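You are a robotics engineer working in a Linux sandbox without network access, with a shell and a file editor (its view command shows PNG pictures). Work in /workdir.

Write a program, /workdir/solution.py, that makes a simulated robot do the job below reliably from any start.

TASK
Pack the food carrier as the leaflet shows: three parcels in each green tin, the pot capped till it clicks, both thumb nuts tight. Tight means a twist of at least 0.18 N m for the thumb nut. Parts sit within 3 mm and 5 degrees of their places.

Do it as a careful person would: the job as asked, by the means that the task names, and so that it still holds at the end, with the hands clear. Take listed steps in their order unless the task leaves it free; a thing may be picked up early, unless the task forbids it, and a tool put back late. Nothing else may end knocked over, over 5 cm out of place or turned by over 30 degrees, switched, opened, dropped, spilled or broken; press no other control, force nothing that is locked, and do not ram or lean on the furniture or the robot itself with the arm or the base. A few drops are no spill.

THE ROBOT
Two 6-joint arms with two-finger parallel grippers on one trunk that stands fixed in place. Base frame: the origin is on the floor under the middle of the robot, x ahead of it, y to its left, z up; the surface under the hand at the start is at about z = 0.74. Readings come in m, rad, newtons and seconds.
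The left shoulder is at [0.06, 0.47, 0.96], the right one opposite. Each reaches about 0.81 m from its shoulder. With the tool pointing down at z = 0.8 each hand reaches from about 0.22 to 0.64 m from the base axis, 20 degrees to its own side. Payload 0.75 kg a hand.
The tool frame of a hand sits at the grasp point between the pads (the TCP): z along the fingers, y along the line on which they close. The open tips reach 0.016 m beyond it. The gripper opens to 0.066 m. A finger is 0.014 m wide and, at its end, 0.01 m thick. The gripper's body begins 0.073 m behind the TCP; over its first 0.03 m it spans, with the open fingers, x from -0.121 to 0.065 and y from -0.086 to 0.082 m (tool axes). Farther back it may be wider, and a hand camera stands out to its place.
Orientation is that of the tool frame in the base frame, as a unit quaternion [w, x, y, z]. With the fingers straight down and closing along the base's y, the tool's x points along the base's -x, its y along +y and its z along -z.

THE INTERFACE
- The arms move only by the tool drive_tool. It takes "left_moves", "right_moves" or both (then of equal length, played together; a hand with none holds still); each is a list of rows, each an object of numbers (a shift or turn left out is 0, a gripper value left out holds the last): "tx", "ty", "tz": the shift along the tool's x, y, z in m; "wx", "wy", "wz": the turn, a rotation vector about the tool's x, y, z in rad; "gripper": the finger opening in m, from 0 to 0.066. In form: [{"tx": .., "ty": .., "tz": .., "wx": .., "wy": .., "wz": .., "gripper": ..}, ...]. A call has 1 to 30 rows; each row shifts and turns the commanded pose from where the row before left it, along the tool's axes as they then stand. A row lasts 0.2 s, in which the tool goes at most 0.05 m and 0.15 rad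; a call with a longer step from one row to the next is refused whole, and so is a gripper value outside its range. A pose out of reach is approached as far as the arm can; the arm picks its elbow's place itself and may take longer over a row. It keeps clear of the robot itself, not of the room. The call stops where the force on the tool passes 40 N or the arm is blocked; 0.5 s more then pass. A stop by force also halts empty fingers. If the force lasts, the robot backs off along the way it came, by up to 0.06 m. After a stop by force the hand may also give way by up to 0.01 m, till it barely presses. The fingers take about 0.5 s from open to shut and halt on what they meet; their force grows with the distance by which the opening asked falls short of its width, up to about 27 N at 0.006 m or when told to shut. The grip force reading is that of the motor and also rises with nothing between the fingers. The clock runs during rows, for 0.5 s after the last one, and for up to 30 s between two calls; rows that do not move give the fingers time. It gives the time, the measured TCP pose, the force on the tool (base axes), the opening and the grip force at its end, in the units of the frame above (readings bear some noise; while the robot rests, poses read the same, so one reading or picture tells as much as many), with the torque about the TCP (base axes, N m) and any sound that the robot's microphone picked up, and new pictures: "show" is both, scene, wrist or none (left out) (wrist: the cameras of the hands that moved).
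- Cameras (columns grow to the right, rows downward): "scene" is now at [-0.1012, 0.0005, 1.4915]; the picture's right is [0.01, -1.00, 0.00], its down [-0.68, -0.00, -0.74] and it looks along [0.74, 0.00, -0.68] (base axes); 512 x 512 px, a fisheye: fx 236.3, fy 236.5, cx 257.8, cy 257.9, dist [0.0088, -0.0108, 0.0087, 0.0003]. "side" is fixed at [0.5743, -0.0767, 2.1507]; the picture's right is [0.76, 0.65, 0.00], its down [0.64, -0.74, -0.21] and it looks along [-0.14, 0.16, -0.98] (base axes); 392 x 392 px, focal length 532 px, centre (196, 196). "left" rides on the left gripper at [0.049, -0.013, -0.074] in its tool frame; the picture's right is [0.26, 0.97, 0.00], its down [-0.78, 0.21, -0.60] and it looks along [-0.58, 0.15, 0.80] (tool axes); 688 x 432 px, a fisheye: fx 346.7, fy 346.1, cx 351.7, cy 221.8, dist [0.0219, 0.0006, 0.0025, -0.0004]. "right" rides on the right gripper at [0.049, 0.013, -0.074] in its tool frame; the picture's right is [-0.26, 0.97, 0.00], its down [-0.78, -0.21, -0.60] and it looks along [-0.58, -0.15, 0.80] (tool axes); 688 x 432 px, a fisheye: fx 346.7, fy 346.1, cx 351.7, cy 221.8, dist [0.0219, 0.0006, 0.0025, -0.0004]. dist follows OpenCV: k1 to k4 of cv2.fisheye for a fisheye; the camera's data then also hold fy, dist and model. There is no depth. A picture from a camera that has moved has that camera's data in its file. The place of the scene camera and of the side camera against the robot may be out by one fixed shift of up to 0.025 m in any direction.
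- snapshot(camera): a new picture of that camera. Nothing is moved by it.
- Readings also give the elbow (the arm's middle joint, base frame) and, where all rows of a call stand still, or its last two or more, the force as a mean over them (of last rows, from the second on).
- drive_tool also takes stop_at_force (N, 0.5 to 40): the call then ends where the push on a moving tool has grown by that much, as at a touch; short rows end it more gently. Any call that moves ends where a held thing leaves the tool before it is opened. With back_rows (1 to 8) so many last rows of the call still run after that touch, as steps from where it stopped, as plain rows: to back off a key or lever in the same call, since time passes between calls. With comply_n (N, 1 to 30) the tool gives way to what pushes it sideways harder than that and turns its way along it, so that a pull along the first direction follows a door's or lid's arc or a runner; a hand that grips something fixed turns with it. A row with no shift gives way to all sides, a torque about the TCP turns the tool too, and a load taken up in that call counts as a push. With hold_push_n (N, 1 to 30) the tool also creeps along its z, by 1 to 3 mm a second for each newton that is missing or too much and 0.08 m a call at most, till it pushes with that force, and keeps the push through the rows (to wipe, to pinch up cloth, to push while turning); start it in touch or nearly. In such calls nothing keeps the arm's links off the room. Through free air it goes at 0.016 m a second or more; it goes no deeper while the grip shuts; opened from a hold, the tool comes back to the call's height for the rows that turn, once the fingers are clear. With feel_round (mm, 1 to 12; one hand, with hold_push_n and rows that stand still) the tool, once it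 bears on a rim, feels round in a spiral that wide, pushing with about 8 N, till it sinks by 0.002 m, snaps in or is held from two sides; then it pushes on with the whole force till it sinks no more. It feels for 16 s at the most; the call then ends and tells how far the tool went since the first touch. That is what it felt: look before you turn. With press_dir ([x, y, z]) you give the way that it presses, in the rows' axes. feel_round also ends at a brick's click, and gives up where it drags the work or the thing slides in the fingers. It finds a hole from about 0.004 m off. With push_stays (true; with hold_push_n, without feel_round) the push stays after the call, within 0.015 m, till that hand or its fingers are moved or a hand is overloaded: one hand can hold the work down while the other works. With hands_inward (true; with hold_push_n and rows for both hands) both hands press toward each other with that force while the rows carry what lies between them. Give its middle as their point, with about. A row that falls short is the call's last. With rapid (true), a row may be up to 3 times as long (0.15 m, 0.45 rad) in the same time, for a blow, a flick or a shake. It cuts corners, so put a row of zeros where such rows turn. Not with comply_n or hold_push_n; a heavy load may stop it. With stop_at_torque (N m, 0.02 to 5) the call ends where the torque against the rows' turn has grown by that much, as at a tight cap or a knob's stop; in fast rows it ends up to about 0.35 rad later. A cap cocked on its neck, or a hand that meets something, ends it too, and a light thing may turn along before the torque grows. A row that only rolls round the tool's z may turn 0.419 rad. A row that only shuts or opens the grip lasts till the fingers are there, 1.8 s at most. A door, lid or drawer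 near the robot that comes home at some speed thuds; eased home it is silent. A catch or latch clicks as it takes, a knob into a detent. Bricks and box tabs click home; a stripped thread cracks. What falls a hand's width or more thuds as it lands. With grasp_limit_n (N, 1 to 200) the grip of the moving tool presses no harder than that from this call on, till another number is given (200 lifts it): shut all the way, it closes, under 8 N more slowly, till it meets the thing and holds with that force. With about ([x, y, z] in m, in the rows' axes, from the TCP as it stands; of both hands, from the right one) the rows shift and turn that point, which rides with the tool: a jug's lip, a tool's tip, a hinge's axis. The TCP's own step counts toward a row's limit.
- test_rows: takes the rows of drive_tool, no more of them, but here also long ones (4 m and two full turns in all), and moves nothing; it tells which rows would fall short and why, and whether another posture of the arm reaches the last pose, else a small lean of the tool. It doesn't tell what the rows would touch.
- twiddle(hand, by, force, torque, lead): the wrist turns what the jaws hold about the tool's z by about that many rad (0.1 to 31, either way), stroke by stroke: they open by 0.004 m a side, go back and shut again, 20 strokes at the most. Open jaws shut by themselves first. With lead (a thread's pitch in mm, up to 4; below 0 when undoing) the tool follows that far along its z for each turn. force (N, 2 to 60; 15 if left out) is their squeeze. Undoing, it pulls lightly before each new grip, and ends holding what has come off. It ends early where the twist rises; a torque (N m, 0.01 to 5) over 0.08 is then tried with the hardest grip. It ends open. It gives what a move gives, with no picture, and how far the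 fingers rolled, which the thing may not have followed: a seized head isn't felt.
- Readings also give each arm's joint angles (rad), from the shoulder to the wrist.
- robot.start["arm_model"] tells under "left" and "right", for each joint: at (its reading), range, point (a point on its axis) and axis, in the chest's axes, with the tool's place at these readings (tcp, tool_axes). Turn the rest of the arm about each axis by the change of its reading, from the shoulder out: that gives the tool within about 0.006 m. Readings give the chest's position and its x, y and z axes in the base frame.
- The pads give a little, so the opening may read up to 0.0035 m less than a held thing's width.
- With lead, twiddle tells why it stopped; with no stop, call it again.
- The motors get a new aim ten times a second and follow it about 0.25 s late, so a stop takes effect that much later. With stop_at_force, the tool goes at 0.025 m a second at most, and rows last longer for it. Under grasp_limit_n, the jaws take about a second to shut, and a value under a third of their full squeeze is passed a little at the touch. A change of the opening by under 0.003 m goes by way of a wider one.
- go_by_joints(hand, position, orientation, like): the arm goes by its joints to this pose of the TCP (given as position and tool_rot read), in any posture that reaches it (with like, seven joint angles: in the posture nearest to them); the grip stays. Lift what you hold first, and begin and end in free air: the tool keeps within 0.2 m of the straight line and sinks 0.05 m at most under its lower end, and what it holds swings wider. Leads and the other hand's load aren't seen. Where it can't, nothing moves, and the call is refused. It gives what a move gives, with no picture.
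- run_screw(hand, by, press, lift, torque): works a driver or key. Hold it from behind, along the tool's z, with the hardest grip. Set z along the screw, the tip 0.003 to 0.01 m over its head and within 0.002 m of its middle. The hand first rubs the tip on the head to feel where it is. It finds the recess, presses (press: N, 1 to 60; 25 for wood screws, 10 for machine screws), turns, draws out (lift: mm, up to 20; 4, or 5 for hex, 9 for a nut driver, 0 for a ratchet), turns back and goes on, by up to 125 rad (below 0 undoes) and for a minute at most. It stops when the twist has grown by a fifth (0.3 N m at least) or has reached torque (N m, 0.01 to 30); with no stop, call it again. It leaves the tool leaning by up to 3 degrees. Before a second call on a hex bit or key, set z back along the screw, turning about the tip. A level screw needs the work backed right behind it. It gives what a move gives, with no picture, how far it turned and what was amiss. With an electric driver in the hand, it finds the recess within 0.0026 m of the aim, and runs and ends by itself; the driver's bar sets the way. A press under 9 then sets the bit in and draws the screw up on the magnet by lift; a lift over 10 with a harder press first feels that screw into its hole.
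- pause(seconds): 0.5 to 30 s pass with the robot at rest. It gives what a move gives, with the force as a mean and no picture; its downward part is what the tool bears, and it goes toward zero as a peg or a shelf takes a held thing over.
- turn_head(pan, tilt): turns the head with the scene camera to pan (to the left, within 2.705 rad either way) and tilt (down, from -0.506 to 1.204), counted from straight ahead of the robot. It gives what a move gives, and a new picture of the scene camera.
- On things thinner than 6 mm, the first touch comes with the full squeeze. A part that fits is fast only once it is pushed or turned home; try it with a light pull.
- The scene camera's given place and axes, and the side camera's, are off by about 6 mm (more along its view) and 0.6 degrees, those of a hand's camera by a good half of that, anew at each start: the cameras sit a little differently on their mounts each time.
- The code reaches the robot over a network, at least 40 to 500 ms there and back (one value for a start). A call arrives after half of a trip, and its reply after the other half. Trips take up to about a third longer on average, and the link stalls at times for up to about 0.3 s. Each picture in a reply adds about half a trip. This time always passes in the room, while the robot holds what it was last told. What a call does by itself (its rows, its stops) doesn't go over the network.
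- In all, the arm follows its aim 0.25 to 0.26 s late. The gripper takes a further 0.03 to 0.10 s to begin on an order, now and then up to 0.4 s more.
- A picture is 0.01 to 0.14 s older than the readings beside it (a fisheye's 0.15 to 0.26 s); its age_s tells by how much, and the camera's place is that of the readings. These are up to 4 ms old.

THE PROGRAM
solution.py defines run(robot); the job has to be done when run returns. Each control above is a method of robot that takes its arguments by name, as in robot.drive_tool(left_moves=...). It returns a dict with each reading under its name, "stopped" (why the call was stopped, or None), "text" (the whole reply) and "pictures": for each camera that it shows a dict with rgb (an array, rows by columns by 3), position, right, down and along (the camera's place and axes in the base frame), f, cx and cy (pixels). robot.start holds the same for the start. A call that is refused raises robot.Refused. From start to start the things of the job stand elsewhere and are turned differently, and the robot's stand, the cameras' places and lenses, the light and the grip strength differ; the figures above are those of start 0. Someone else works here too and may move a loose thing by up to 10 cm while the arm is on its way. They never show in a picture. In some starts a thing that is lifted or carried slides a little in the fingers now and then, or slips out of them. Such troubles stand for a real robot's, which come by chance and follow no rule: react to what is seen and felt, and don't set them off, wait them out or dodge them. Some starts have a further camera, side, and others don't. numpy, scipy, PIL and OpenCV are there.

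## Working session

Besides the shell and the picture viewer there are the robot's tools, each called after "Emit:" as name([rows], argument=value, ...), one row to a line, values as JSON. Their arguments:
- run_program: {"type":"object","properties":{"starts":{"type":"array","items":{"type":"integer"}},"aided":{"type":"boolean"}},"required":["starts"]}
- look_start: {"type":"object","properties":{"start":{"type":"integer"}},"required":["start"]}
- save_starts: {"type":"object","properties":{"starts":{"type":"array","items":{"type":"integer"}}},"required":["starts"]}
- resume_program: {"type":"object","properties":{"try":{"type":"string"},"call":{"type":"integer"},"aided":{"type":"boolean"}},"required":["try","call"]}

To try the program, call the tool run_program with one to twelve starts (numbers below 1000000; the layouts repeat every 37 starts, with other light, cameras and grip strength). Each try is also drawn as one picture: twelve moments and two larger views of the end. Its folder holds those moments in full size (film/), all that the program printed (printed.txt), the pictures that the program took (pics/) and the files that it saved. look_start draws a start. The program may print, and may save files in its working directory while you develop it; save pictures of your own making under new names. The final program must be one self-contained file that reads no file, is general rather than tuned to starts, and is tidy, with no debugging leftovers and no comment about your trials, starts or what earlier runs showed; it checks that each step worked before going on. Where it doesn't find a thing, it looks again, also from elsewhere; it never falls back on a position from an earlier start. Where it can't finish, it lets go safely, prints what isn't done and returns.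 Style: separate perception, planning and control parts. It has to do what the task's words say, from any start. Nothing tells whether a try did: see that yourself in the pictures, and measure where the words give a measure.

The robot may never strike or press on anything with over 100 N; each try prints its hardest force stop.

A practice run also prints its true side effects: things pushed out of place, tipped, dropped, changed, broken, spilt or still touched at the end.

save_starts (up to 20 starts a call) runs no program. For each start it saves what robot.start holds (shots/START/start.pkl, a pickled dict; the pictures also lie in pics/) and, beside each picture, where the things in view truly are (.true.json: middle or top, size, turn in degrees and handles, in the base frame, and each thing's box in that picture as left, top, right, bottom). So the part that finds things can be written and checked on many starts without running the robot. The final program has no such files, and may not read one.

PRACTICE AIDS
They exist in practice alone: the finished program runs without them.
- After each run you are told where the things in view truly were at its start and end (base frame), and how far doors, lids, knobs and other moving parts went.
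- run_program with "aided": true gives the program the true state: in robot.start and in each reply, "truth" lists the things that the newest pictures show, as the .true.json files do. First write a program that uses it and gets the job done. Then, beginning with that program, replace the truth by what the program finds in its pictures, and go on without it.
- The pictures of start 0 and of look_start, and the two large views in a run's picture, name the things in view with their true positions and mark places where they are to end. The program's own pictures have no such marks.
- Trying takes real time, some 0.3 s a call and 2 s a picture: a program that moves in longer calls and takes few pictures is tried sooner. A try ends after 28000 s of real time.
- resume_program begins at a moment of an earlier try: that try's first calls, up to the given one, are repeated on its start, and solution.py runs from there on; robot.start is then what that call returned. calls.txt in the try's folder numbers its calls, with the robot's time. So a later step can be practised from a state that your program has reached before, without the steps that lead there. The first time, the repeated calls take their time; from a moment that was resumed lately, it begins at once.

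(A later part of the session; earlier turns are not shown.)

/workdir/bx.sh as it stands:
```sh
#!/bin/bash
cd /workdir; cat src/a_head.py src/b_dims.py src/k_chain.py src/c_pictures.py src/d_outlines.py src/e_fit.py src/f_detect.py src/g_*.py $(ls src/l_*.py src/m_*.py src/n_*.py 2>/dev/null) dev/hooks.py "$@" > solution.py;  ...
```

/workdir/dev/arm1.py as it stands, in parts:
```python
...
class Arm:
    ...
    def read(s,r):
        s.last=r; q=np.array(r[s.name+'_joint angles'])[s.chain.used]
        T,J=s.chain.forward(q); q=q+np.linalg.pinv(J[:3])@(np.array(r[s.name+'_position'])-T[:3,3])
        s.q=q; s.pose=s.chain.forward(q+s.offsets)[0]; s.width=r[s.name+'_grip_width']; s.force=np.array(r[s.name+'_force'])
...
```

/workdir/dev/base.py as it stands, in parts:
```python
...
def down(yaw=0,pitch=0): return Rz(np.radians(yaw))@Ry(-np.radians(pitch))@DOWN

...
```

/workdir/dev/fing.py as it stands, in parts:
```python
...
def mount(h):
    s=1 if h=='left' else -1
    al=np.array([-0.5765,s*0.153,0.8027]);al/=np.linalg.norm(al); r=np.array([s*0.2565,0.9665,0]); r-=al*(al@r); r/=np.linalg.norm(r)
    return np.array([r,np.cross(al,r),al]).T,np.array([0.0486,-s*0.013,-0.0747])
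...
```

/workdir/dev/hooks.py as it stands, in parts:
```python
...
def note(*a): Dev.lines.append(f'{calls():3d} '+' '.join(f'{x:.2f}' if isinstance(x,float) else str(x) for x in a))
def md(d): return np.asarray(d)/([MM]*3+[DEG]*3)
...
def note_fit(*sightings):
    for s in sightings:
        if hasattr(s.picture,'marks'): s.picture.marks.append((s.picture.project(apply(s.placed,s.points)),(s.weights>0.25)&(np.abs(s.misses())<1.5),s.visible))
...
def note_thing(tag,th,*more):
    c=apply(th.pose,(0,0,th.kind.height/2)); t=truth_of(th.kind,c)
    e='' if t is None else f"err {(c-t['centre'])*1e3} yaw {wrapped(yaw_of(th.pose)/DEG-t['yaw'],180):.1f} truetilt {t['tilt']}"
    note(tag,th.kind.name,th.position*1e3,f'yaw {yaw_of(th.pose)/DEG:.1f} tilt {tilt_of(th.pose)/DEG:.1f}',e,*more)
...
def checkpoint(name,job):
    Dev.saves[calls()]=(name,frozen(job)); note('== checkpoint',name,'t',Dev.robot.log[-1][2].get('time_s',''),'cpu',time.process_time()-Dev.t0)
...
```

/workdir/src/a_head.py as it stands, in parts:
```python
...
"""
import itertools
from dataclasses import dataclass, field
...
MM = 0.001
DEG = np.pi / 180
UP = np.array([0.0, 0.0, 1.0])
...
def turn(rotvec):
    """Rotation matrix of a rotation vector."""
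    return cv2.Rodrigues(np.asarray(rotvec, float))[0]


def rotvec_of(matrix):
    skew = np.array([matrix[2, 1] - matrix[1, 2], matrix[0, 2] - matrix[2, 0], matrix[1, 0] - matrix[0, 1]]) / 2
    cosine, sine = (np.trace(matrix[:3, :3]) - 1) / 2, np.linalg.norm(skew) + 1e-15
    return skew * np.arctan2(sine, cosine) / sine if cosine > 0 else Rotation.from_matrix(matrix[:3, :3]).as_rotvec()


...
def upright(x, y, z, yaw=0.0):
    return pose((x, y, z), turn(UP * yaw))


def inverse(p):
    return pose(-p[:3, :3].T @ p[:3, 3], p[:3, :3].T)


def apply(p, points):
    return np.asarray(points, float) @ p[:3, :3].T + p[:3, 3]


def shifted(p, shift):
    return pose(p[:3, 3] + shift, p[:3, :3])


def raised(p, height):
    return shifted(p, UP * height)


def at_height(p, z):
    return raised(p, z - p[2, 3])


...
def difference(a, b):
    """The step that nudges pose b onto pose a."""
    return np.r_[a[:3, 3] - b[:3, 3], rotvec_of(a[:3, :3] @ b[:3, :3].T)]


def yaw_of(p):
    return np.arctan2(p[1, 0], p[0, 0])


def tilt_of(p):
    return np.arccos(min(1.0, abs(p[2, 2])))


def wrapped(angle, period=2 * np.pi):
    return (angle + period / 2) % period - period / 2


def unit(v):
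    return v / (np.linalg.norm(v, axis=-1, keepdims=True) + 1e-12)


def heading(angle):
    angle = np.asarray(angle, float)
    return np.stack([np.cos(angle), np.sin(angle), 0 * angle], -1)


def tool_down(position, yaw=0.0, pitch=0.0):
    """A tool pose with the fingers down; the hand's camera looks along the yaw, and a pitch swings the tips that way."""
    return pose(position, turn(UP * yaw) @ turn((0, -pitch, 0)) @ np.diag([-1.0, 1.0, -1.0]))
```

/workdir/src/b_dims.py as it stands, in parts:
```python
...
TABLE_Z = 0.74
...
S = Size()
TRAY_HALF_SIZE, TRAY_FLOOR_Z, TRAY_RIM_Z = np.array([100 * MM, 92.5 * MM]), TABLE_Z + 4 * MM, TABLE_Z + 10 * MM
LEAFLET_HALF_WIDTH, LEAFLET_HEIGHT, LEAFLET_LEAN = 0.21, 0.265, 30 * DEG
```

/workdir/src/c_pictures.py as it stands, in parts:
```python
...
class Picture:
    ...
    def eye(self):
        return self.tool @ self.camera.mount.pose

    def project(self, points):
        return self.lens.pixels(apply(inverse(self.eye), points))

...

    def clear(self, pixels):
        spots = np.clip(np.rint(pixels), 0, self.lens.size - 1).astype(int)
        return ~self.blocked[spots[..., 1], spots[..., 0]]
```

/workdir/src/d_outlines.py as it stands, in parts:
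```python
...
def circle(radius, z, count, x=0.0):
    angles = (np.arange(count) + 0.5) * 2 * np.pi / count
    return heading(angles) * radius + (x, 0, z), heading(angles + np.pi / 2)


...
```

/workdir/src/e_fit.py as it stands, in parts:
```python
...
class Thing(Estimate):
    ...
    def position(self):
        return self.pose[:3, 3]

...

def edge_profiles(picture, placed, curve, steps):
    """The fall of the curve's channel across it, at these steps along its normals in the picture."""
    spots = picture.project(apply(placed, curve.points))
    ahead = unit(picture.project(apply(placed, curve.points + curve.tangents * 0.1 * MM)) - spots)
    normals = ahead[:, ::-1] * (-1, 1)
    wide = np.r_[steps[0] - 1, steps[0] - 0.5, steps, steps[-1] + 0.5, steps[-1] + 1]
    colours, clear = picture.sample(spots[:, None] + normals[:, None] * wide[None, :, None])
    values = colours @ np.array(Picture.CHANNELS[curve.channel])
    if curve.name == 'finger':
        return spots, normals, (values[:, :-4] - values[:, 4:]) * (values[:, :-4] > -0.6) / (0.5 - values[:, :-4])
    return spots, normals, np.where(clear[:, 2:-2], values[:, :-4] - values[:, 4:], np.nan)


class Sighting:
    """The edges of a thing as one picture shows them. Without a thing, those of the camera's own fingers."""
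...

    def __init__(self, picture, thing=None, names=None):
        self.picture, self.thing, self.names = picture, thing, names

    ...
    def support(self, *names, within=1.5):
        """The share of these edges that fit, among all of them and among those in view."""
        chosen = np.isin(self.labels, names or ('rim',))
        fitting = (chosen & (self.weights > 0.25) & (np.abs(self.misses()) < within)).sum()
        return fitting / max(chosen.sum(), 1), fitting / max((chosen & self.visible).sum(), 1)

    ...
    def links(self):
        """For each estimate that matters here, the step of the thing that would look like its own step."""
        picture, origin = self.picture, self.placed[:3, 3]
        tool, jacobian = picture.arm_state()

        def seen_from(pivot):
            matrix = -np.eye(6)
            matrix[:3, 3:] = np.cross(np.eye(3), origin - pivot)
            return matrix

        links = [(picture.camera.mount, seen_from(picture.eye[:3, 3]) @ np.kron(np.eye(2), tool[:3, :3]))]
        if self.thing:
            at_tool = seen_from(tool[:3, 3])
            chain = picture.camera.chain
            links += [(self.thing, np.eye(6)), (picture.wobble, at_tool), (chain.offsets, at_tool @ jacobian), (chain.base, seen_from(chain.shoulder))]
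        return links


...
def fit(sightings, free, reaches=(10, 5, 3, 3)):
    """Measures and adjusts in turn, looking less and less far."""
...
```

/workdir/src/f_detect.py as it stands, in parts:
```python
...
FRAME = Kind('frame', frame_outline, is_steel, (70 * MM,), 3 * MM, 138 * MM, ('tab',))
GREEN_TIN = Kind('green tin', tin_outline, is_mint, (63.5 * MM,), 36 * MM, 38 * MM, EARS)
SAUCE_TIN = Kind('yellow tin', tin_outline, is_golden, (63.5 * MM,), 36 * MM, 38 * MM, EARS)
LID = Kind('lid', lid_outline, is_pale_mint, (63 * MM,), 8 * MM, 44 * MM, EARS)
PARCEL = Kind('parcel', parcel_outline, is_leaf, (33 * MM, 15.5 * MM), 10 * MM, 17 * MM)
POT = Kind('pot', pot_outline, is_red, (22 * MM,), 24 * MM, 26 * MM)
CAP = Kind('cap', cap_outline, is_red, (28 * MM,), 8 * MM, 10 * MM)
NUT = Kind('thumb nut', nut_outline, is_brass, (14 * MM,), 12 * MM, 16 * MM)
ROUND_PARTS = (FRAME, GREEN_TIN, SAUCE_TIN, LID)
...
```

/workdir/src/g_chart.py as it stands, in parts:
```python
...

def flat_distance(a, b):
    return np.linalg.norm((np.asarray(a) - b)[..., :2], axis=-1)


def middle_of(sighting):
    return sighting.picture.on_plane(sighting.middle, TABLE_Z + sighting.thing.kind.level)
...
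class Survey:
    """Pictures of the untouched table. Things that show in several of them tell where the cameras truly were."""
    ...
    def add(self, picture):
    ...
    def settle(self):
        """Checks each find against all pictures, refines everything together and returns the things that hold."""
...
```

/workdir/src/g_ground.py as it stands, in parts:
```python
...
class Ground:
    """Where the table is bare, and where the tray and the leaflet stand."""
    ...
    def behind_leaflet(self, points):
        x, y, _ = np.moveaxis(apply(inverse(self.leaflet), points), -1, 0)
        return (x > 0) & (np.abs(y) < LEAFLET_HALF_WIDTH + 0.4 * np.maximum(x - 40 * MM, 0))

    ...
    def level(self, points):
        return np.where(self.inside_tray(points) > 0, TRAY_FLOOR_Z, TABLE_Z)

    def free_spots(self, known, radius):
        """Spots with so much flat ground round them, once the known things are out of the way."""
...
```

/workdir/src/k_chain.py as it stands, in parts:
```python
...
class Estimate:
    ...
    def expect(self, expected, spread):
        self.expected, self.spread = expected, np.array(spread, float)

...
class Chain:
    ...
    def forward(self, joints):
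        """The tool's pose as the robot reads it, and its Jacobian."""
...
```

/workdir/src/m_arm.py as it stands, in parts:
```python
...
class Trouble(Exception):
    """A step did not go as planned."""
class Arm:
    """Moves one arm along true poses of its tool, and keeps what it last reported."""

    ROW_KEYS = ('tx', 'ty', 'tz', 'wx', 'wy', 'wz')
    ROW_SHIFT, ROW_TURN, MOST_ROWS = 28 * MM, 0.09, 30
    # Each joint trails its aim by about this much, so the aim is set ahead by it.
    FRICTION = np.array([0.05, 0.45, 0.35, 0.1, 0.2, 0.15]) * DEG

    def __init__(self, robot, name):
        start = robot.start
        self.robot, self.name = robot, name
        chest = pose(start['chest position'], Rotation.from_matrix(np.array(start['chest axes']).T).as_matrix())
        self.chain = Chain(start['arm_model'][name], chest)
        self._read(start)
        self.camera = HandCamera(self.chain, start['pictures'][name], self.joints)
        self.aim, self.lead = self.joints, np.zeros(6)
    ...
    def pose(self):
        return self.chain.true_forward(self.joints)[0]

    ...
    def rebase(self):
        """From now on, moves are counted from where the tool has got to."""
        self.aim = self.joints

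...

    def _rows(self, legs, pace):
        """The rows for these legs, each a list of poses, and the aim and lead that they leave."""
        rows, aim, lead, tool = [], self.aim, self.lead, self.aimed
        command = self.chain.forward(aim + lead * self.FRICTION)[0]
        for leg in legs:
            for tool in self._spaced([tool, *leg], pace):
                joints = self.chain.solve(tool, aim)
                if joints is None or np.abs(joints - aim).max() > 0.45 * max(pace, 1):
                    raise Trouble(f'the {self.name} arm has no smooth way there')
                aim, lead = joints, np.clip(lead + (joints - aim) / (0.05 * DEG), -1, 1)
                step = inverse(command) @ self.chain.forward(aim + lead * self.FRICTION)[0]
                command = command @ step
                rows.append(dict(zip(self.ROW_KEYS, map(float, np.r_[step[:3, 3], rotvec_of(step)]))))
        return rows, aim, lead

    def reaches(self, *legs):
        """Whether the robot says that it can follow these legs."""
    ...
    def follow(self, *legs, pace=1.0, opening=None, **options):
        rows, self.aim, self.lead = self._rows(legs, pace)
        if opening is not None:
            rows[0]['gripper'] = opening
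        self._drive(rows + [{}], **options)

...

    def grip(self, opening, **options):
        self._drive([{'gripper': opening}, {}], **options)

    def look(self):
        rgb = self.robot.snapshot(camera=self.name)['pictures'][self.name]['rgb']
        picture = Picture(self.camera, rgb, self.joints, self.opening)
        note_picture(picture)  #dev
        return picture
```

```bash
cd /workdir; export OMP_NUM_THREADS=1 OPENBLAS_NUM_THREADS=1
python3 - <<'E'
import re
s=open('src/m_arm.py').read()
s=s.replace('''    # Each joint trails its aim by about this much, so the aim is set ahead by it.
    FRICTION = np.array([0.05, 0.45, 0.35, 0.1, 0.2, 0.15]) * DEG
''','')
s=s.replace('''    def _rows(self, legs, pace):''','''    def _command(self, joints, lead):
        """The pose to ask for. Friction makes each joint trail, the shoulder more the farther the arm reaches."""
        reach = flat_distance(self.chain.forward(joints)[0][:3, 3], self.chain.shoulder)
        return self.chain.forward(joints + lead * np.array([0.1, 0.1 + 1.35 * reach, 0.4, 0.08, 0.2, 0.12]) * DEG)[0]

    def _rows(self, legs, pace):''')
s=s.replace("self.chain.forward(aim + lead * self.FRICTION)[0]","self._command(aim, lead)")
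s=s.replace('''    def grip(self, opening''','''    def settle(self, goal, tolerance=1 * MM, hop=8 * MM):
        """Brings the tool onto a pose that it is near. Each try comes from above, so that the joints lag alike."""
        for _ in range(5):
            self.rebase()
            error = difference(self.pose, goal)
            if np.hypot(*error[:2]) + 0.05 * np.linalg.norm(error[3:]) < tolerance + 0.2 * MM:
                break
            self.move(raised(goal, hop), goal)
        self.rebase()

    def grip(self, opening''')
open('src/m_arm.py','w').write(s)

s=open('src/e_fit.py').read()
s=s.replace('''def edge_profiles(''','''class Group(Estimate):
    """Things that move as one, about a pivot."""

    def __init__(self, things, pivot, spread):
        super().__init__(pose(pivot), spread)
        self.members = [(thing, inverse(self.pose) @ thing.pose) for thing in things]

    def move(self, step):
        super().move(step)
        for thing, offset in self.members:
            thing.pose = self.pose @ offset


def edge_profiles(''')
s=s.replace('''thing=None, names=None):
        self.picture, self.thing, self.names = picture, thing, names''','''thing=None, names=None, group=None):
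        self.picture, self.thing, self.names, self.group = picture, thing, names, group''')
s=s.replace('''        return links
''','''        if self.group:
            links.append((self.group, -seen_from(self.group.pose[:3, 3])))
        return links
''')
open('src/e_fit.py','w').write(s)

s=open('src/c_pictures.py').read()
s=s.replace('''    def clear(self, pixels):''','''    def hide(self, points):
        """Marks what lies behind the body that these points span as hidden."""
        hull = cv2.convexHull(np.rint(self.project(points)).astype(np.int32))
        mask = cv2.fillConvexPoly(np.zeros(self.blocked.shape, np.uint8), hull, 1)
        self.blocked = self.blocked | (cv2.dilate(mask, np.ones((7, 7), np.uint8)) > 0)

    def clear(self, pixels):''')
open('src/c_pictures.py','w').write(s)

s=open('src/g_chart.py').read()
s=s.replace('''def flat_distance(a, b):
    return np.linalg.norm((np.asarray(a) - b)[..., :2], axis=-1)


''','')
open('src/g_chart.py','w').write(s)
s=open('src/a_head.py').read()
s=s.replace('''def heading(''','''def dot(a, b):
    return (a * b).sum(-1)


def flat_distance(a, b):
    return np.linalg.norm((np.asarray(a) - b)[..., :2], axis=-1)


def heading(''')
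open('src/a_head.py','w').write(s)
E
cat > src/g_track.py <<'E'


# ======================================================================================
# Perception: following known things
# ======================================================================================

def refit(picture, things, spread, pivot=None, shown=None, reaches=(12, 6, 3, 3), least=0.4):
    """Fits things that move as one to a picture of the shown ones. If the first of those doesn't fit, nothing changes."""
    shown = shown or things
    group = Group(things, shown[0].position if pivot is None else pivot, spread)
    sightings = [Sighting(picture, thing, group=group) for thing in shown]
    fit(sightings, [group], reaches)
    of_all, of_visible = sightings[0].support(within=2.5)
    note_fit(*sightings)  #dev
    note('  fit', shown[0].kind.name, md(group.error()), 'support', of_all, of_visible)  #dev
    if of_all > least and of_visible > 0.6:
        return True
    group.move(difference(group.expected, group.pose))
    return False
E
cat > src/l_room.py <<'E'


# ======================================================================================
# Planning: what an arm reaches, and what it has to keep clear of
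# ======================================================================================

class Reach:
    """Which tool poses suit an arm. Its methods take stacks of poses."""

    def __init__(self, chain):
        self.chain = chain
        shoulder, elbow, wrist = chain.points[[1, 2, 4]]
        self.upper, self.fore, self.hand = np.linalg.norm([elbow - shoulder, wrist - elbow, chain.tool[:3, 3] - wrist], axis=1)
        self.longest = 0.977 * (self.upper + self.fore)

    @property
    def shoulder(self):
        return self.chain.base.pose[:3, 3]

    def wrists(self, tools):
        """Where the wrist is, seen from the shoulder."""
        return tools[..., :3, 3] - self.hand * tools[..., :3, 2] - self.shoulder

    def forearms(self, tools):
        wrists = self.wrists(tools)
        span = np.linalg.norm(wrists, axis=-1, keepdims=True)
        dip = np.arccos(np.clip((span ** 2 + self.fore ** 2 - self.upper ** 2) / (2 * span * self.fore), -1, 1)) - np.arcsin(wrists[..., 2:] / span)
        return unit(wrists * (1, 1, 0)) * np.cos(dip) - UP * np.sin(dip)

    def wrist_angles(self, tools):
        """The forearm's roll, the wrist's bend and the hand's twist."""
        forearms, fingers, closing = self.forearms(tools), tools[..., :3, 2], tools[..., :3, 1]
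        hinge = unit(np.cross(forearms, fingers))
        roll, bend = np.arccos(np.clip([dot(hinge, unit(np.cross(UP, forearms))), dot(forearms, fingers)], -1, 1))
        return roll, bend, np.arctan2(dot(np.cross(closing, hinge), fingers), dot(closing, hinge))

    def strain(self, tools):
        """A cost that rises toward each of the arm's limits and is infinite beyond them."""
        wrists, (roll, bend, twist) = self.wrists(tools), self.wrist_angles(tools)
        ranges = [(np.linalg.norm(wrists, axis=-1), 0.5, self.longest), (flat_distance(wrists, 0), 0.34, 0.19), (roll, 0, 75 * DEG),
                  (bend, 45 * DEG, 14 * DEG), (bend, 95 * DEG, 116 * DEG), (np.abs(twist), 90 * DEG, 160 * DEG)]
        shares = np.maximum([(value - easy) / (limit - easy) for value, easy, limit in ranges], 0)
        return np.where(shares.max(0) < 1, 2 * (shares ** 4).sum(0), np.inf)

    def bearings(self, tool):
        """The wrist's bearing from the shoulder, and the hand's yaw counted so that it never winds past the wrist's stops."""
        x, y, _ = self.wrists(tool)
        rough = np.arctan2(y, x) + self.wrist_angles(tool)[2]
        return np.arctan2(y, x), rough + wrapped(np.arctan2(-tool[0, 1], tool[1, 1]) - rough)

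    def sweep(self, start, goal):
        """Poses from one to the other, on an arc round the shoulder and at the start's height."""
        (bearing, yaw), (last_bearing, last_yaw) = self.bearings(start), self.bearings(goal)
        radius, last_radius = flat_distance(self.wrists(np.array([start, goal])), 0)
        rest = rotvec_of(turn(UP * (yaw - last_yaw)) @ goal[:3, :3] @ start[:3, :3].T)
        count = 2 + int(max(flat_distance(start[:3, 3], goal[:3, 3]) / 0.015, abs(last_yaw - yaw) / 0.1, np.linalg.norm(rest) / 0.1))
        tools = []
        for share in np.linspace(0, 1, count):
            rotation = turn(UP * (last_yaw - yaw) * share) @ turn(rest * share) @ start[:3, :3]
            wrist = self.shoulder + heading(bearing + (last_bearing - bearing) * share) * (radius + (last_radius - radius) * share)
            tools.append(at_height(pose(wrist + self.hand * rotation[:, 2], rotation), start[2, 3]))
        return np.array(tools)

    def drawn_in(self, tools):
        """These poses, each drawn toward the shoulder as far as is needed to reach it."""
        wrists, tools = self.wrists(tools), tools.copy()
        beyond = flat_distance(wrists, 0) - np.sqrt((self.longest + 3 * MM) ** 2 - wrists[:, 2] ** 2)
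        tools[:, :3, 3] -= unit(wrists * (1, 1, 0)) * np.maximum(beyond, 0)[:, None]
        return tools


def slab(z, x_from, x_to, y_from, y_to):
    """Points that fill a level rectangle; it is given in mm."""
    x, y = (np.linspace(a, b, 2 + int(abs(b - a) / 11)) for a, b in ((x_from, x_to), (y_from, y_to)))
    return np.array(list(itertools.product(x, y, [z]))) * MM


def hand_points(name, opening):
    """Points on those faces of a hand that can meet something below it, in the tool's axes."""
    sections = [(16, -2, 9, 3), (6, -5, 11, 5), (-6, -9, 13, 10), (-20, -14, 17, 17), (-40, -24, 26, 24), (-60, -30, 30, 28)]
    finger = np.vstack([slab(z, a, b, 0, thickness) for z, a, b, thickness in sections]) + (0, opening / 2, 0)
    lens = -13 if name == 'left' else 13
    return np.vstack([finger, finger * (1, -1, 1), slab(-73, -25, 25, -84, 84), slab(-100, -38, 38, -84, 84), slab(-68, 42, 66, lens - 14, lens + 14),
                      slab(-90, -105, -92, -26, 26), slab(-99, -92, -75, -26, 26), slab(-108, -121, -38, -26, 26), slab(-150, -45, 45, -35, 35)])


@dataclass(frozen=True)
class Solid:
    """An upright box with round edges, as a part of a thing."""
    radius: float
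    top: float
    x: float = 0.0
    y: float = 0.0
    half_x: float = 0.0
    half_y: float = 0.0

    def gaps(self, points):
        aside = np.maximum(np.abs(points[..., :2] - (self.x, self.y)) - (self.half_x, self.half_y), 0)
        return np.maximum(np.hypot(aside[..., 0], aside[..., 1]) - self.radius, points[..., 2] - self.top)


def at_both_rods(radius, top):
    return [Solid(radius, top, side * S.rod_x) for side in (-1, 1)]


TIN_SOLIDS = [Solid(67 * MM, 38 * MM), *at_both_rods(S.ear_r, S.ear_z)]
SOLIDS = {
    FRAME: [Solid(S.plate_r, S.plate_z), *at_both_rods(13 * MM, S.plate_z), *at_both_rods(4 * MM, S.rod_z)],
    GREEN_TIN: TIN_SOLIDS,
    SAUCE_TIN: TIN_SOLIDS,
    LID: [Solid(67 * MM, 14 * MM), Solid(7 * MM, 44 * MM, half_x=36 * MM), *at_both_rods(S.ear_r, S.lid_ear_z)],
    PARCEL: [Solid(2 * MM, 17 * MM, half_x=31 * MM, half_y=12.5 * MM)],
    POT: [Solid(S.pot_r, 26 * MM)],
    CAP: [Solid(S.cap_r, 10 * MM)],
    NUT: [Solid(S.nut_r, 16 * MM)],
}


def foot_points(kind):
    """Points that fill a part's underside."""
    grid = slab(0, -88, 88, -66, 66) if kind in ROUND_PARTS else slab(0, -33, 33, -33, 33)
    return grid[np.min([solid.gaps(grid) for solid in SOLIDS[kind]], 0) < 4 * MM]


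class Room:
    """The obstacles on the table."""

    AMPLE = 50 * MM

    def __init__(self, ground=None, things=()):
        self.leaflet = ground and ground.leaflet
        self.bodies = [(thing.pose, SOLIDS[thing.kind]) for thing in things]
        if ground:
            (x, y), top = TRAY_HALF_SIZE - 3 * MM, TRAY_RIM_Z - TABLE_Z
            self.bodies.append((ground.tray, [rim for side in (-1, 1) for rim in (
                Solid(3 * MM, top, x=side * x, half_y=y), Solid(3 * MM, top, y=side * y, half_x=x))]))

    def gaps(self, points):
        """How far each row of points stays from all obstacles."""
        gaps = np.full(points.shape[:-2], self.AMPLE)
        low, high = points.min(-2), points.max(-2)
        for placed, solids in self.bodies:
            extent = max(np.hypot(abs(s.x) + s.half_x, abs(s.y) + s.half_y) + s.radius for s in solids)
            near = flat_distance(np.clip(placed[:3, 3], low, high), placed[:3, 3]) < extent + self.AMPLE
            near &= low[..., 2] < placed[2, 3] + max(s.top for s in solids) + self.AMPLE
            local = apply(inverse(placed), points[near])
            gaps[near] = np.min([gaps[near]] + [solid.gaps(local).min(-1) for solid in solids], 0)
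        if self.leaflet is not None:
            x, y, z = np.moveaxis(apply(inverse(self.leaflet), points), -1, 0)
            sides = z * np.sin(LEAFLET_LEAN) - x * np.cos(LEAFLET_LEAN), np.abs(y) - LEAFLET_HALF_WIDTH, z - LEAFLET_HEIGHT
            gaps = np.minimum(gaps, np.max(sides, 0).min(-1))
        return gaps


def points_of(reach, tools, body):
    """Where the points of a body that rides on the tool are at each of these poses, with those of the forearm's underside."""
    forearms = reach.forearms(tools)[:, None]
    side = unit(np.cross(UP, forearms))
    axis = reach.shoulder + reach.wrists(tools)[:, None] - forearms * np.linspace(0, 0.2, 11)[:, None]
    forearm = [axis + np.cross(side, forearms) * 35 * MM + side * offset for offset in (-25 * MM, 0, 25 * MM)]
    return np.concatenate([body @ np.swapaxes(tools[:, :3, :3], 1, 2) + tools[:, None, :3, 3], *forearm], 1)


def route(reach, room, body, start, goal, margin=25 * MM):
    """The legs from one pose to another: up, across no higher than is needed, and down."""
    tools = reach.sweep(start, goal)
    heights = np.full(len(tools), min(start[2, 3], goal[2, 3]))
    heights[[0, -1]] = start[2, 3], goal[2, 3] + 12 * MM
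    for _ in range(30):
        tools[:, 2, 3] = heights
        short = room.gaps(points_of(reach, reach.drawn_in(tools), body)) < margin
        if not short.any():
            break
        heights += short * 10 * MM
    heights = np.minimum(np.maximum.accumulate(heights), np.maximum.accumulate(heights[::-1])[::-1])
    ahead = np.abs(np.arange(len(tools))[:, None] - np.arange(len(tools)))
    tools[:, 2, 3] = (heights - 15 * MM * np.maximum(ahead - 2, 0)).max(1)
    tools = reach.drawn_in(tools)
    return [[tools[0]], list(tools[1:]), [goal]]
E
cat > src/l_plan.py <<'E'


# ======================================================================================
# Planning: grips, views and relays
# ======================================================================================

ANY_YAW = tuple(np.arange(0, 360, 15) * DEG)
BOTH_WAYS = (0.0, np.pi)
FINGERTIP_Z, PAD_X = 16 * MM, 3.5 * MM


@dataclass(frozen=True)
class Handling:
    """How a kind of part is gripped. A hold is (x, y, yaw, cost); the turns are those that leave the part the same."""
    holds: tuple
    turns: tuple
    tips: float
    opening: float
    widths: tuple
    force: float
    easy_pitch: float = 30 * DEG
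    rolls: tuple = (0.0,)
    pad_x: float = PAD_X


def wall_holds():
    """On a tin's wall, between its ears, with the tool's y toward its middle."""
    return tuple((*heading(angle)[:2] * 64.5 * MM, angle + np.pi / 2, (skew / (12 * DEG)) ** 2)
                 for skew in np.array([-20, -10, 0, 10, 20]) * DEG for angle in (np.pi / 2 + skew, skew - np.pi / 2))


def middle_holds(yaws, offsets=(0.0,)):
    return tuple((x, 0.0, yaw, (x / (14 * MM)) ** 2) for yaw in yaws for x in offsets)


TIN_HANDLING = Handling(wall_holds(), BOTH_WAYS, 13 * MM, 28 * MM, (1.5 * MM, 7 * MM), 200, 12 * DEG)
HANDLING = {
    GREEN_TIN: TIN_HANDLING,
    SAUCE_TIN: TIN_HANDLING,
    LID: Handling(middle_holds(BOTH_WAYS), BOTH_WAYS, 29 * MM, 34 * MM, (4 * MM, 18 * MM), 200, 25 * DEG, tuple(np.arange(-30, 31, 10) * DEG)),
    PARCEL: Handling(middle_holds(BOTH_WAYS, np.arange(-15, 16, 5) * MM), BOTH_WAYS, 5 * MM, 44 * MM, (20 * MM, 33 * MM), 15, 30 * DEG, (-12 * DEG, 0.0, 12 * DEG)),
    POT: Handling(middle_holds(ANY_YAW), ANY_YAW, 11 * MM, 64 * MM, (38 * MM, 51 * MM), 15, 20 * DEG),
    CAP: Handling(middle_holds(ANY_YAW), ANY_YAW, 3 * MM, 66 * MM, (49 * MM, 58 * MM), 20, 20 * DEG),
    NUT: Handling(middle_holds(ANY_YAW), ANY_YAW, 4 * MM, 42 * MM, (20 * MM, 28 * MM), 20, pad_x=1 * MM),
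}


@functools.cache
def grips_of(kind):
    """The tool's poses on a part, in the part's axes, and the cost of each."""
    way, grips, costs = HANDLING[kind], [], []
    tips = np.array(list(itertools.product((-2 * MM, 9 * MM), (-way.opening / 2, way.opening / 2), [FINGERTIP_Z])))
    for (x, y, yaw, cost), pitch, roll in itertools.product(way.holds, np.arange(-35, 51, 5) * DEG, way.rolls):
        tool = tool_down((0, 0, 0), yaw, pitch) @ pose(rotation=turn((roll, 0, 0)))
        pad, heights = apply(tool, (way.pad_x, 0, FINGERTIP_Z - 4 * MM)), apply(tool, tips)[:, 2]
        grips.append(shifted(tool, (x - pad[0], y - pad[1], max(way.tips - heights.mean(), 2.5 * MM - heights.min()))))
        costs.append(cost + (pitch / way.easy_pitch) ** 2 + (roll / (15 * DEG)) ** 2 + 2 * abs(roll) * (kind is PARCEL) / (12 * DEG))
    return np.array(grips), np.array(costs)


@dataclass
class Transfer:
    """Which arm takes a thing with which grip, and where the thing is to go."""
    cost: float
    arm: str
    grip: np.ndarray
    goal: np.ndarray
    is_relay: bool = False


class Planner:
    """Chooses grips, spots to pass things on, and camera poses."""

    RELAY_COST = 3.0

    def __init__(self, chains):
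        self.reaches = {name: Reach(chain) for name, chain in chains.items()}

    def strain(self, name, tools):
        """The strain at these poses and a little above them."""
        reach = self.reaches[name]
        return np.maximum(reach.strain(tools), reach.strain(tools + pose(UP * 60 * MM) - np.eye(4)))

    def with_crowding(self, name, tools, costs, room, opening, most=150):
        """Adds a cost for coming near obstacles to the cheapest poses, and rules out all others."""
        total, order = np.full(len(tools), np.inf), np.argsort(costs)
        order = order[np.isfinite(costs[order])]
        for first in range(0, len(order), most):
            chosen = order[first:first + most]
            if costs[chosen[0]] > total.min() + 2:
                break
            gaps = room.gaps(points_of(self.reaches[name], tools[chosen], hand_points(name, opening)))
            total[chosen] = costs[chosen] + np.where(gaps > 0, 8 * np.exp(-gaps / (4 * MM)), 20 - gaps / MM)
        return total

    def placings(self, kind, goals, room, opening, steepest):
        """For each grip of the left hand, the cost of the best way to put a part at one of these goals, and that goal."""
        grips, costs = grips_of(kind)
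        tools = goals[:, None] @ grips
        costs = np.where(np.arccos(-grips[:, 2, 2].clip(-1, 1)) < steepest, costs, np.inf) + self.strain('left', tools)
        best = np.argsort(costs, 0)[:3]
        picks = np.arange(len(grips))
        totals = self.with_crowding('left', tools[best, picks].reshape(-1, 4, 4), costs[best, picks].ravel(), room, opening, 600).reshape(best.shape)
        return totals.min(0), goals[best[totals.argmin(0), picks]]

    def transfers(self, thing, placings, room, spots):
        """Ways to bring a thing to its goal or nearer to it, the best first."""
        way, (grips, costs), (placing_costs, goals) = HANDLING[thing.kind], grips_of(thing.kind), placings
        tools = thing.pose @ grips
        direct = self.with_crowding('left', tools, self.strain('left', tools) + placing_costs, room, way.opening)
        found = [Transfer(direct[k], 'left', grips[k], goals[k]) for k in np.argsort(direct)[:6]]
        if direct.min() > self.RELAY_COST + placing_costs.min():
            rests, onward = self.rests(thing, spots, placing_costs)
            for name in self.reaches:
                picks = self.with_crowding(name, tools, self.strain(name, tools) + costs, room, way.opening)
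                chosen = np.argsort(picks)[:80]
                pairs = (rests[:, None] @ grips[chosen]).reshape(-1, 4, 4)
                totals = self.strain(name, pairs) + (onward[:, None] + picks[chosen] + self.RELAY_COST).ravel()
                totals = self.with_crowding(name, pairs, totals, room, way.opening, 300)
                found += [Transfer(totals[k], name, grips[chosen[k % len(chosen)]], rests[k // len(chosen)], True) for k in np.argsort(totals)[:40:8]]
        return sorted((transfer for transfer in found if np.isfinite(transfer.cost)), key=lambda transfer: transfer.cost)

    def rests(self, thing, spots, placing_costs):
        """Poses in which a thing could wait for the left hand, and what it would cost from each."""
        left = self.reaches['left'].shoulder
        spots = spots[flat_distance(spots, left) < flat_distance(thing.position, left) + 20 * MM]
        spots = spots[np.argsort(flat_distance(spots, thing.position) + 8 * np.maximum(flat_distance(spots, left) - 0.52, 0))]
        spots = np.vstack([spots[:60:3], spots[np.argsort(flat_distance(spots, thing.position) + flat_distance(spots, self.reaches['right'].shoulder)
                                                          + 2.5 * flat_distance(spots, left).clip(0.52))][:120:4]])
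        rests = np.array([upright(*spot, yaw_of(thing.pose) + yaw) for spot in spots for yaw in np.arange(0, 360, 30) * DEG]).reshape(-1, 4, 4)
        usable = np.argsort(placing_costs)[:60]
        onward = (self.strain('left', rests[:, None] @ grips_of(thing.kind)[0][usable]) + placing_costs[usable]).min(1)
        return rests, np.minimum(onward, placing_costs.min() + 8 + 60 * (flat_distance(rests[:, :3, 3], left) - 0.5).clip(0))

    def view(self, name, mount, room, point, distance, yaw, aside=18 * DEG):
        """The pose from which a hand's camera sees a point best, from this distance and about along this yaw."""
        sight = mount[:3, 3] * (1, 0.5, 1) + distance * np.array([-np.sin(aside), 0, np.cos(aside)])
        angles = np.array(list(itertools.product(np.arange(-180, 180, 15), np.arange(-15, 51, 5)))) * DEG
        tools = np.array([tool_down(point, yaw + swing, pitch) @ pose(-sight) for swing, pitch in angles])
        costs = self.reaches[name].strain(tools) + (angles[:, 0] / (50 * DEG)) ** 2 + (angles[:, 1] / (20 * DEG)) ** 2
        gaps = room.gaps(points_of(self.reaches[name], tools, hand_points(name, WIDEST_OPENING)))
        costs += np.where(gaps > 15 * MM, 0, np.inf)
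        return tools[costs.argmin()] if np.isfinite(costs.min()) else None
E
sed -i 's/^import itertools/import functools\nimport itertools/' src/a_head.py
echo 'WIDEST_OPENING = 66 * MM' >> src/b_dims.py
cat > src/n_job.py <<'E'


# ======================================================================================
# The job
# ======================================================================================

# Poses of the tool for the survey and for waiting: x, y, z, and yaw and pitch in degrees.
SURVEY_VIEWS = {
    'left': [(0.32, 0.15, 1.02, 0, -10), (0.42, 0.05, 0.97, 80, 0), (0.48, 0.30, 0.97, 90, 0), (0.34, 0.45, 1.02, 0, -15),
             (0.46, 0.62, 0.97, -80, 0), (0.46, 0.36, 1.0, -150, 0), (0.32, 0.40, 0.96, -80, 0)],
    'right': [(0.33, -0.30, 1.02, 0, -15), (0.48, -0.25, 0.97, 10, 0), (0.48, -0.25, 0.97, 90, 0), (0.32, -0.22, 0.97, 90, 0),
              (0.32, -0.03, 0.97, 75, 10), (0.32, -0.03, 1.02, 0, -10), (0.44, -0.10, 0.98, -70, 0)],
}
WAITING = {'left': (0.33, 0.5, 1.03, 0, 0), 'right': (0.3, -0.35, 1.03, 0, 0)}
NEEDED = {FRAME: 1, GREEN_TIN: 2, SAUCE_TIN: 1, LID: 1, PARCEL: 6, POT: 1, CAP: 1, NUT: 2}

# How far a thing may be from where it is expected: shifts in mm, turns in degrees.
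def spread_of(shift, lift, tilt, yaw):
    return np.array([shift * MM, shift * MM, lift * MM, tilt * DEG, tilt * DEG, yaw * DEG])


def tool_at(x, y, z, yaw, pitch):
    return tool_down((x, y, z), yaw * DEG, pitch * DEG)


class Job:
    def __init__(self, robot):
        self.arms = {name: Arm(robot, name) for name in ('left', 'right')}
        self.planner = Planner({name: arm.chain for name, arm in self.arms.items()})
        self.left = self.arms['left']
        self.ground, self.loose, self.carrier = None, [], []
        self.busy, self.held, self.grip = None, None, None
        self.done = 0

    def room(self, *without):
        return Room(self.ground, [thing for thing in self.loose + self.carrier if thing not in without])

    def legs(self, arm, start, goal):
        body = hand_points(arm.name, WIDEST_OPENING if self.held is None else arm.opening)
        if self.held:
            body = np.vstack([body, apply(inverse(self.grip), foot_points(self.held.kind))])
        return route(self.planner.reaches[arm.name], self.room(self.held), body, start, goal)

    def travel(self, arm, goal, **options):
        if self.busy not in (None, arm):
            self.travel(self.busy, tool_at(*WAITING[self.busy.name]))
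        self.busy = arm
        legs = self.legs(arm, arm.aimed, goal)
        if not arm.reaches(*legs):
            raise Trouble(f'the {arm.name} arm cannot go there')
        arm.follow(*legs, **options)
        self.check(arm)
        arm.rebase()

    def check(self, arm):
        if self.held:
            self.held.pose = arm.pose @ inverse(self.grip)
        if arm.stopped:
            raise Trouble(f'the {arm.name} arm was stopped: {arm.stopped}')

    def survey(self):
        survey = Survey([arm.camera for arm in self.arms.values()])
        self.busy = self.arms['right']
        for name, views in SURVEY_VIEWS.items():
            for view in views:
                self.travel(self.arms[name], tool_at(*view))
                survey.add(self.arms[name].look())
                for arm in self.arms.values():
                    arm.rebase()
        things = survey.settle()
        self.ground = Ground(survey.pictures)
        things = [thing for thing in things if not self.ground.behind_leaflet(thing.position)]
        for kind, count in NEEDED.items():
            self.loose += [thing for thing in things if thing.kind is kind][:count]
        note('found', [(t.kind.name, t.votes) for t in things])  #dev
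        frame = [thing for thing in self.loose if thing.kind is FRAME][0]
        self.loose.remove(frame)
        self.carrier = [frame]
        for thing in self.loose:
            if thing.kind not in ROUND_PARTS:
                thing.pose = at_height(thing.pose, self.ground.level(thing.position))

    def look_at(self, arm, point, distance, yaw, aside=18 * DEG):
        view = self.planner.view(arm.name, arm.camera.mount.pose, self.room(), point, distance, yaw, aside)
        if view is None:
            raise Trouble('there is no place to look from')
        self.travel(arm, view, opening=WIDEST_OPENING)
        return arm.look()

    def inspect(self):
        frame = self.carrier[0]
        shoulder = self.left.chain.shoulder
        outward = np.arctan2(*(frame.position - shoulder)[1::-1])
        yaw = outward + wrapped(yaw_of(frame.pose) + np.pi / 2 - outward, np.pi)
        picture = self.look_at(self.left, frame.position + UP * S.rod_z, 0.15, yaw, 17 * DEG)
        return picture

    def pick_up(self, arm, thing, grip):
        way = HANDLING[thing.kind]
        tool = thing.pose @ grip
        if thing.kind in ROUND_PARTS:
            picture = self.look_at(arm, thing.position + UP * thing.kind.level, 0.25, np.arctan2(-tool[0, 1], tool[1, 1]), 20 * DEG)
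        else:
            self.travel(arm, raised(tool, 60 * MM), opening=WIDEST_OPENING)
            picture = arm.look()
        if not refit(picture, [thing], spread_of(5, 0.3, 0.1, 5)):
            raise Trouble(f'the {thing.kind.name} is not where it was')
        note_thing('seen', thing)  #dev
        above = thing.kind.height - way.tips + 10 * MM
        if thing.kind in ROUND_PARTS:
            arm.follow(*self.legs(arm, arm.aimed, raised(thing.pose @ grip, above)), opening=way.opening)
        else:
            arm.move(raised(thing.pose @ grip, above), opening=way.opening)
        arm.settle(raised(thing.pose @ grip, above), 2 * MM)
        if not refit(arm.look(), [thing], spread_of(2, 0.3, 0.1, 0.3 if thing.kind in ROUND_PARTS else 2), least=0.15):
            raise Trouble(f'the {thing.kind.name} is not where it was')
        note_thing('near', thing)  #dev
        arm.settle(raised(thing.pose @ grip, above), 1.5 * MM)
        arm.move(thing.pose @ grip, pace=0.4)
        self.check(arm)
        arm.grip(0.0, grasp_limit_n=way.force)
        if not way.widths[0] < arm.opening < way.widths[1]:
            raise Trouble(f'the fingers missed the {thing.kind.name}')
        self.held, self.grip = thing, inverse(thing.pose) @ arm.pose
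        arm.move(raised(thing.pose @ grip, 40 * MM), pace=0.5)
        self.check(arm)
        self.measure_held(arm)

    def measure_held(self, arm):
        picture, thing = arm.look(), self.held
        thing.pose = arm.pose @ inverse(self.grip)
        pad = apply(arm.pose, (PAD_X, 0, FINGERTIP_Z - 4 * MM))
        seen = refit(picture, [thing], spread_of(1.5, 2, 4, 3), pad, reaches=(24, 12, 6, 3, 3), least=0.12)
        self.grip = inverse(thing.pose) @ arm.pose
        note_thing('held', thing, seen)  #dev
        kind = thing.kind
        outline = foot_points(kind)
        picture.hide(apply(thing.pose, np.vstack([outline, outline + UP * kind.level])))
        return picture

    def let_go(self, arm, opening, lift):
        thing = self.held
        thing.pose = arm.pose @ inverse(self.grip)
        arm.grip(opening)
        self.held = None
        arm.rebase()
        arm.move(raised(arm.pose, lift), pace=0.5)
        self.check(arm)

    def fetch(self, kind, goals, room, opening, steepest=np.pi):
        """Gets a part of this kind into the left hand. Returns the goal that suits the grip."""
        placings = self.planner.placings(kind, goals, room, opening, steepest)
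        thing = min((t for t in self.loose if t.kind is kind), key=lambda t: flat_distance(t.position, self.carrier[0].position))
        for _ in range(4):
            spots = self.ground.free_spots(self.loose + self.carrier, max(kind.half_size) + 8 * MM)
            spots = spots[self.room(thing).gaps(spots[:, None] + UP * 12 * MM + circle(max(kind.half_size), 0, 16)[0]) > 16 * MM]
            transfer = self.planner.transfers(thing, placings, self.room(thing), spots)[0]
            arm = self.arms[transfer.arm]
            note('plan', kind.name, transfer.arm, 'relay' if transfer.is_relay else 'direct', transfer.cost, 'tilt', tilt_of(transfer.grip) / DEG, 'grip', transfer.grip[:3, 3] * 1e3, 'goal', transfer.goal[:3, 3] * 1e3)  #dev
            self.pick_up(arm, thing, transfer.grip)
            if not transfer.is_relay:
                return thing, transfer.goal
            self.travel(arm, raised(transfer.goal @ self.grip, 20 * MM))
            self.measure_held(arm)
            arm.move(transfer.goal @ self.grip, pace=0.3)
            self.let_go(arm, HANDLING[kind].opening, kind.height + 20 * MM)
            thing.pose = upright(*thing.position[:2], transfer.goal[2, 3], yaw_of(thing.pose))
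        raise Trouble(f'the {kind.name} could not be brought within reach')

    def stack(self, kind, z):
        arm, frame = self.left, self.carrier[0]
        seat = raised(frame.pose, z)
        goals = np.array([seat @ upright(0, 0, 0, yaw) for yaw in BOTH_WAYS])
        thing, goal = self.fetch(kind, goals, Room(self.ground, self.loose[:0] + [frame]), 20 * MM)
        place = inverse(frame.pose) @ goal
        ear_z = S.lid_ear_z if kind is LID else S.ear_z
        over = S.rod_z - z - ear_z + 9 * MM
        self.travel(arm, raised(frame.pose @ place @ self.grip, S.rod_z - z + 8 * MM))
        self.measure_held(arm)
        arm.move(raised(frame.pose @ place @ self.grip, over), pace=0.4)
        arm.settle(raised(frame.pose @ place @ self.grip, over), 2 * MM)
        picture = self.measure_held(arm)
        base = [t for t in self.carrier if t.kind in ROUND_PARTS][-1]
        refit(picture, self.carrier, spread_of(1.0, 0.1, 0.01, 0.01), shown=[base], least=0.08, reaches=(6, 3, 3))
        note_thing('frame', frame)  #dev
        arm.settle(raised(frame.pose @ place @ self.grip, over), 0.7 * MM)
        arm.move(raised(frame.pose @ place @ self.grip, over - 18 * MM), pace=0.15)
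        self.check(arm)
        self.measure_held(arm)
        arm.move(frame.pose @ place @ self.grip, pace=0.35)
        self.check(arm)
        self.measure_held(arm)
        self.let_go(arm, 20 * MM, 45 * MM)
        self.loose.remove(thing)
        self.carrier.append(thing)
        thing.pose = frame.pose @ place
        picture = self.inspect()
        refit(picture, [thing], spread_of(2, 3, 2, 2))
        note_thing('stacked', thing)  #dev
        self.refit_frame(picture)

    def refit_frame(self, picture):
        frame = self.carrier[0]
        frame.expect(frame.pose, spread_of(3, 0.2, 0.02, 2))
        sighting = Sighting(picture, frame, None if len(self.carrier) == 1 else ('tip',))
        fit([sighting], [frame], (6, 4, 3, 3))
        note_fit(sighting)  #dev
        note_thing('frame', frame, sighting.support('tip'))  #dev

    def lay_parcel(self, lane):
        arm, frame = self.left, self.carrier[0]
        tin = [t for t in self.carrier if t.kind is GREEN_TIN][-1]
        seat = upright(*tin.position, yaw_of(tin.pose)) @ pose((0, lane * 34 * MM, 2 * MM))
        goals = np.array([seat @ upright(0, 0, 0, yaw) for yaw in BOTH_WAYS])
        thing, goal = self.fetch(PARCEL, goals, Room(self.ground, [frame]), 34 * MM)
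        self.travel(arm, raised(goal @ self.grip, 45 * MM))
        picture = self.measure_held(arm)
        place = inverse(tin.pose) @ goal
        refit(picture, self.carrier, spread_of(1.0, 0.1, 0.01, 0.01), shown=[tin], least=0.08, reaches=(6, 3, 3))
        goal = tin.pose @ place
        arm.move(raised(goal @ self.grip, 22 * MM), pace=0.4)
        arm.settle(raised(goal @ self.grip, 22 * MM), 1.0 * MM)
        arm.move(raised(goal @ self.grip, 1 * MM if lane else 6 * MM), pace=0.3)
        self.check(arm)
        self.measure_held(arm)
        self.let_go(arm, arm.opening + 6 * MM, 45 * MM)
        self.loose.remove(thing)
        self.carrier.append(thing)
        thing.pose = goal
        picture = self.inspect()
        refit(picture, [thing], spread_of(3, 2, 1, 4))
        note_thing('laid', thing, md(difference(thing.pose, goal)))  #dev
        self.refit_frame(picture)


def run(robot):
    job = Job(robot)
    job.survey()
    job.refit_frame(job.inspect())
    checkpoint('surveyed', job)  #dev
    job.stack(GREEN_TIN, 6 * MM)
    checkpoint('tin 1', job)  #dev
    for lane in (-1, 1, 0):
        job.lay_parcel(lane)
    checkpoint('parcels', job)  #dev
E
./bx.sh
```

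```text
(no output)
```

Emit:
run_program(starts=[0,4], aided=true)

```text
start 0: the program ran to its end; ended at 148 s after 81 calls; force stops 0; side effects: none; picture: runs/011_start0/film.png
truly, at the start (base frame, m): carrier frame middle [0.296, 0.281, 0.809], turned -85.0 degrees; ribbed tin middle [0.272, 0.543, 0.759], turned -92.0 degrees; steamed leaf parcel middle [0.254, 0.042, 0.753], turned -117.0 degrees; steamed leaf parcel middle [0.344, 0.043, 0.753], turned 21.0 degrees; steamed leaf parcel middle [0.514, -0.208, 0.749], turned 55.0 degrees; ribbed tin middle [0.51, 0.54, 0.759], turned -168.0 degrees; steamed leaf parcel middle [0.433, -0.254, 0.749], turned -77.0 degrees; steamed leaf parcel middle [0.262, -0.232, 0.749], turned -134.0 degrees; steamed leaf parcel middle [0.523, -0.105, 0.749], turned 131.0 degrees; sauce tin middle [0.464, 0.313, 0.759], turned -90.0 degrees; chilli paste pot middle [0.617, -0.115, 0.753], turned -65.0 degrees; carrier lid middle [0.486, 0.075, 0.762], turned -90.0 degrees; pot cap middle [0.315, -0.14, 0.745], turned -17.0 degrees; thumb nut middle [0.412, -0.138, 0.748], turned 94.0 degrees; thumb nut middle [0.442, -0.092, 0.748], turned -108.0 degrees; parcel tray middle [0.293, 0.043, 0.745], turned -95.0 degrees
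truly, at the end (base frame, m): carrier frame middle [0.296, 0.281, 0.809], turned -85.0 degrees; ribbed tin middle [0.303, 0.283, 0.766], turned -89.0 degrees; steamed leaf parcel middle [0.254, 0.042, 0.753], turned -117.0 degrees; steamed leaf parcel middle [0.344, 0.043, 0.753], turned 21.0 degrees; steamed leaf parcel middle [0.514, -0.208, 0.749], turned 55.0 degrees; ribbed tin middle [0.51, 0.54, 0.759], turned -168.0 degrees; steamed leaf parcel middle [0.433, -0.254, 0.749], turned -77.0 degrees; steamed leaf parcel middle [0.262, -0.232, 0.749], turned -134.0 degrees; steamed leaf parcel middle [0.523, -0.105, 0.749], turned 131.0 degrees; sauce tin middle [0.464, 0.313, 0.759], turned -90.0 degrees; chilli paste pot middle [0.617, -0.115, 0.753], turned -65.0 degrees; carrier lid middle [0.486, 0.075, 0.762], turned -90.0 degrees; pot cap middle [0.315, -0.14, 0.745], turned -17.0 degrees; thumb nut middle [0.412, -0.138, 0.748], turned 94.0 degrees; thumb nut middle [0.442, -0.092, 0.748], turned -108.0 degrees; parcel tray middle [0.293, 0.043, 0.745], turned -95.0 degrees
^^^^^^^^^^^
  File "solution.py", line 1699, in run
    job.lay_parcel(lane)
    ~~~~~~~~~~~~~~^^^^^^
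  File "solution.py", line 1670, in lay_parcel
    thing, goal = self.fetch(PARCEL, goals, Room(self.ground, [frame]), 34 * MM)
                  ~~~~~~~~~~^^^^^^^^^^^^^^^^^^^^^^^^^^^^^^^^^^^^^^^^^^^^^^^^^^^^
  File "solution.py", line 1615, in fetch
    self.pick_up(arm, thing, transfer.grip)
    ~~~~~~~~~~~~^^^^^^^^^^^^^^^^^^^^^^^^^^^
  File "solution.py", line 1571, in pick_up
    raise Trouble(f'the {thing.kind.name} is not where it was')
<run_path>.Trouble: the parcel is not where it was

start 4: the program ran to its end; ended at 259 s after 144 calls; force stops 1, the hardest at 46 N; side effects: none; picture: runs/011_start4/film.png
truly, at the start (base frame, m): carrier frame middle [0.396, 0.203, 0.809], turned -98.0 degrees; ribbed tin middle [0.358, 0.432, 0.759], turned -94.0 degrees; steamed leaf parcel middle [0.346, -0.09, 0.753], turned 94.0 degrees; steamed leaf parcel middle [0.399, -0.023, 0.753], turned -94.0 degrees; steamed leaf parcel middle [0.459, -0.023, 0.753], turned -88.0 degrees; ribbed tin middle [0.551, 0.465, 0.759], turned -6.0 degrees; steamed leaf parcel middle [0.536, -0.182, 0.749], turned -102.0 degrees; steamed leaf parcel middle [0.457, -0.238, 0.749], turned -79.0 degrees; steamed leaf parcel middle [0.348, -0.354, 0.749], turned 71.0 degrees; sauce tin middle [0.564, 0.195, 0.759], turned -90.0 degrees; chilli paste pot middle [0.328, -0.216, 0.753], turned -95.0 degrees; carrier lid middle [0.586, -0.025, 0.762], turned -90.0 degrees; pot cap middle [0.664, -0.28, 0.745], turned 171.0 degrees; thumb nut middle [0.607, -0.208, 0.748], turned -89.0 degrees; thumb nut middle [0.447, -0.338, 0.748], turned 70.0 degrees; parcel tray middle [0.399, -0.07, 0.745], turned -90.0 degrees
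truly, at the end (base frame, m): carrier frame middle [0.396, 0.201, 0.809], turned -95.0 degrees; ribbed tin middle [0.396, 0.201, 0.766], turned 85.0 degrees; steamed leaf parcel middle [0.396, 0.196, 0.76], turned 85.0 degrees; steamed leaf parcel middle [0.358, 0.2, 0.76], turned -93.0 degrees; steamed leaf parcel middle [0.434, 0.195, 0.76], turned 84.0 degrees; ribbed tin middle [0.551, 0.465, 0.759], turned -6.0 degrees; steamed leaf parcel middle [0.536, -0.182, 0.749], turned -102.0 degrees; steamed leaf parcel middle [0.457, -0.238, 0.749], turned -79.0 degrees; steamed leaf parcel middle [0.348, -0.354, 0.749], turned 71.0 degrees; sauce tin middle [0.564, 0.195, 0.759], turned -90.0 degrees; chilli paste pot middle [0.328, -0.216, 0.753], turned -95.0 degrees; carrier lid middle [0.586, -0.025, 0.762], turned -90.0 degrees; pot cap middle [0.664, -0.28, 0.745], turned 171.0 degrees; thumb nut middle [0.607, -0.208, 0.748], turned -89.0 degrees; thumb nut middle [0.447, -0.338, 0.748], turned 70.0 degrees; press cradle middle [0.4, -0.49, 0.748], turned -90.0 degrees
```

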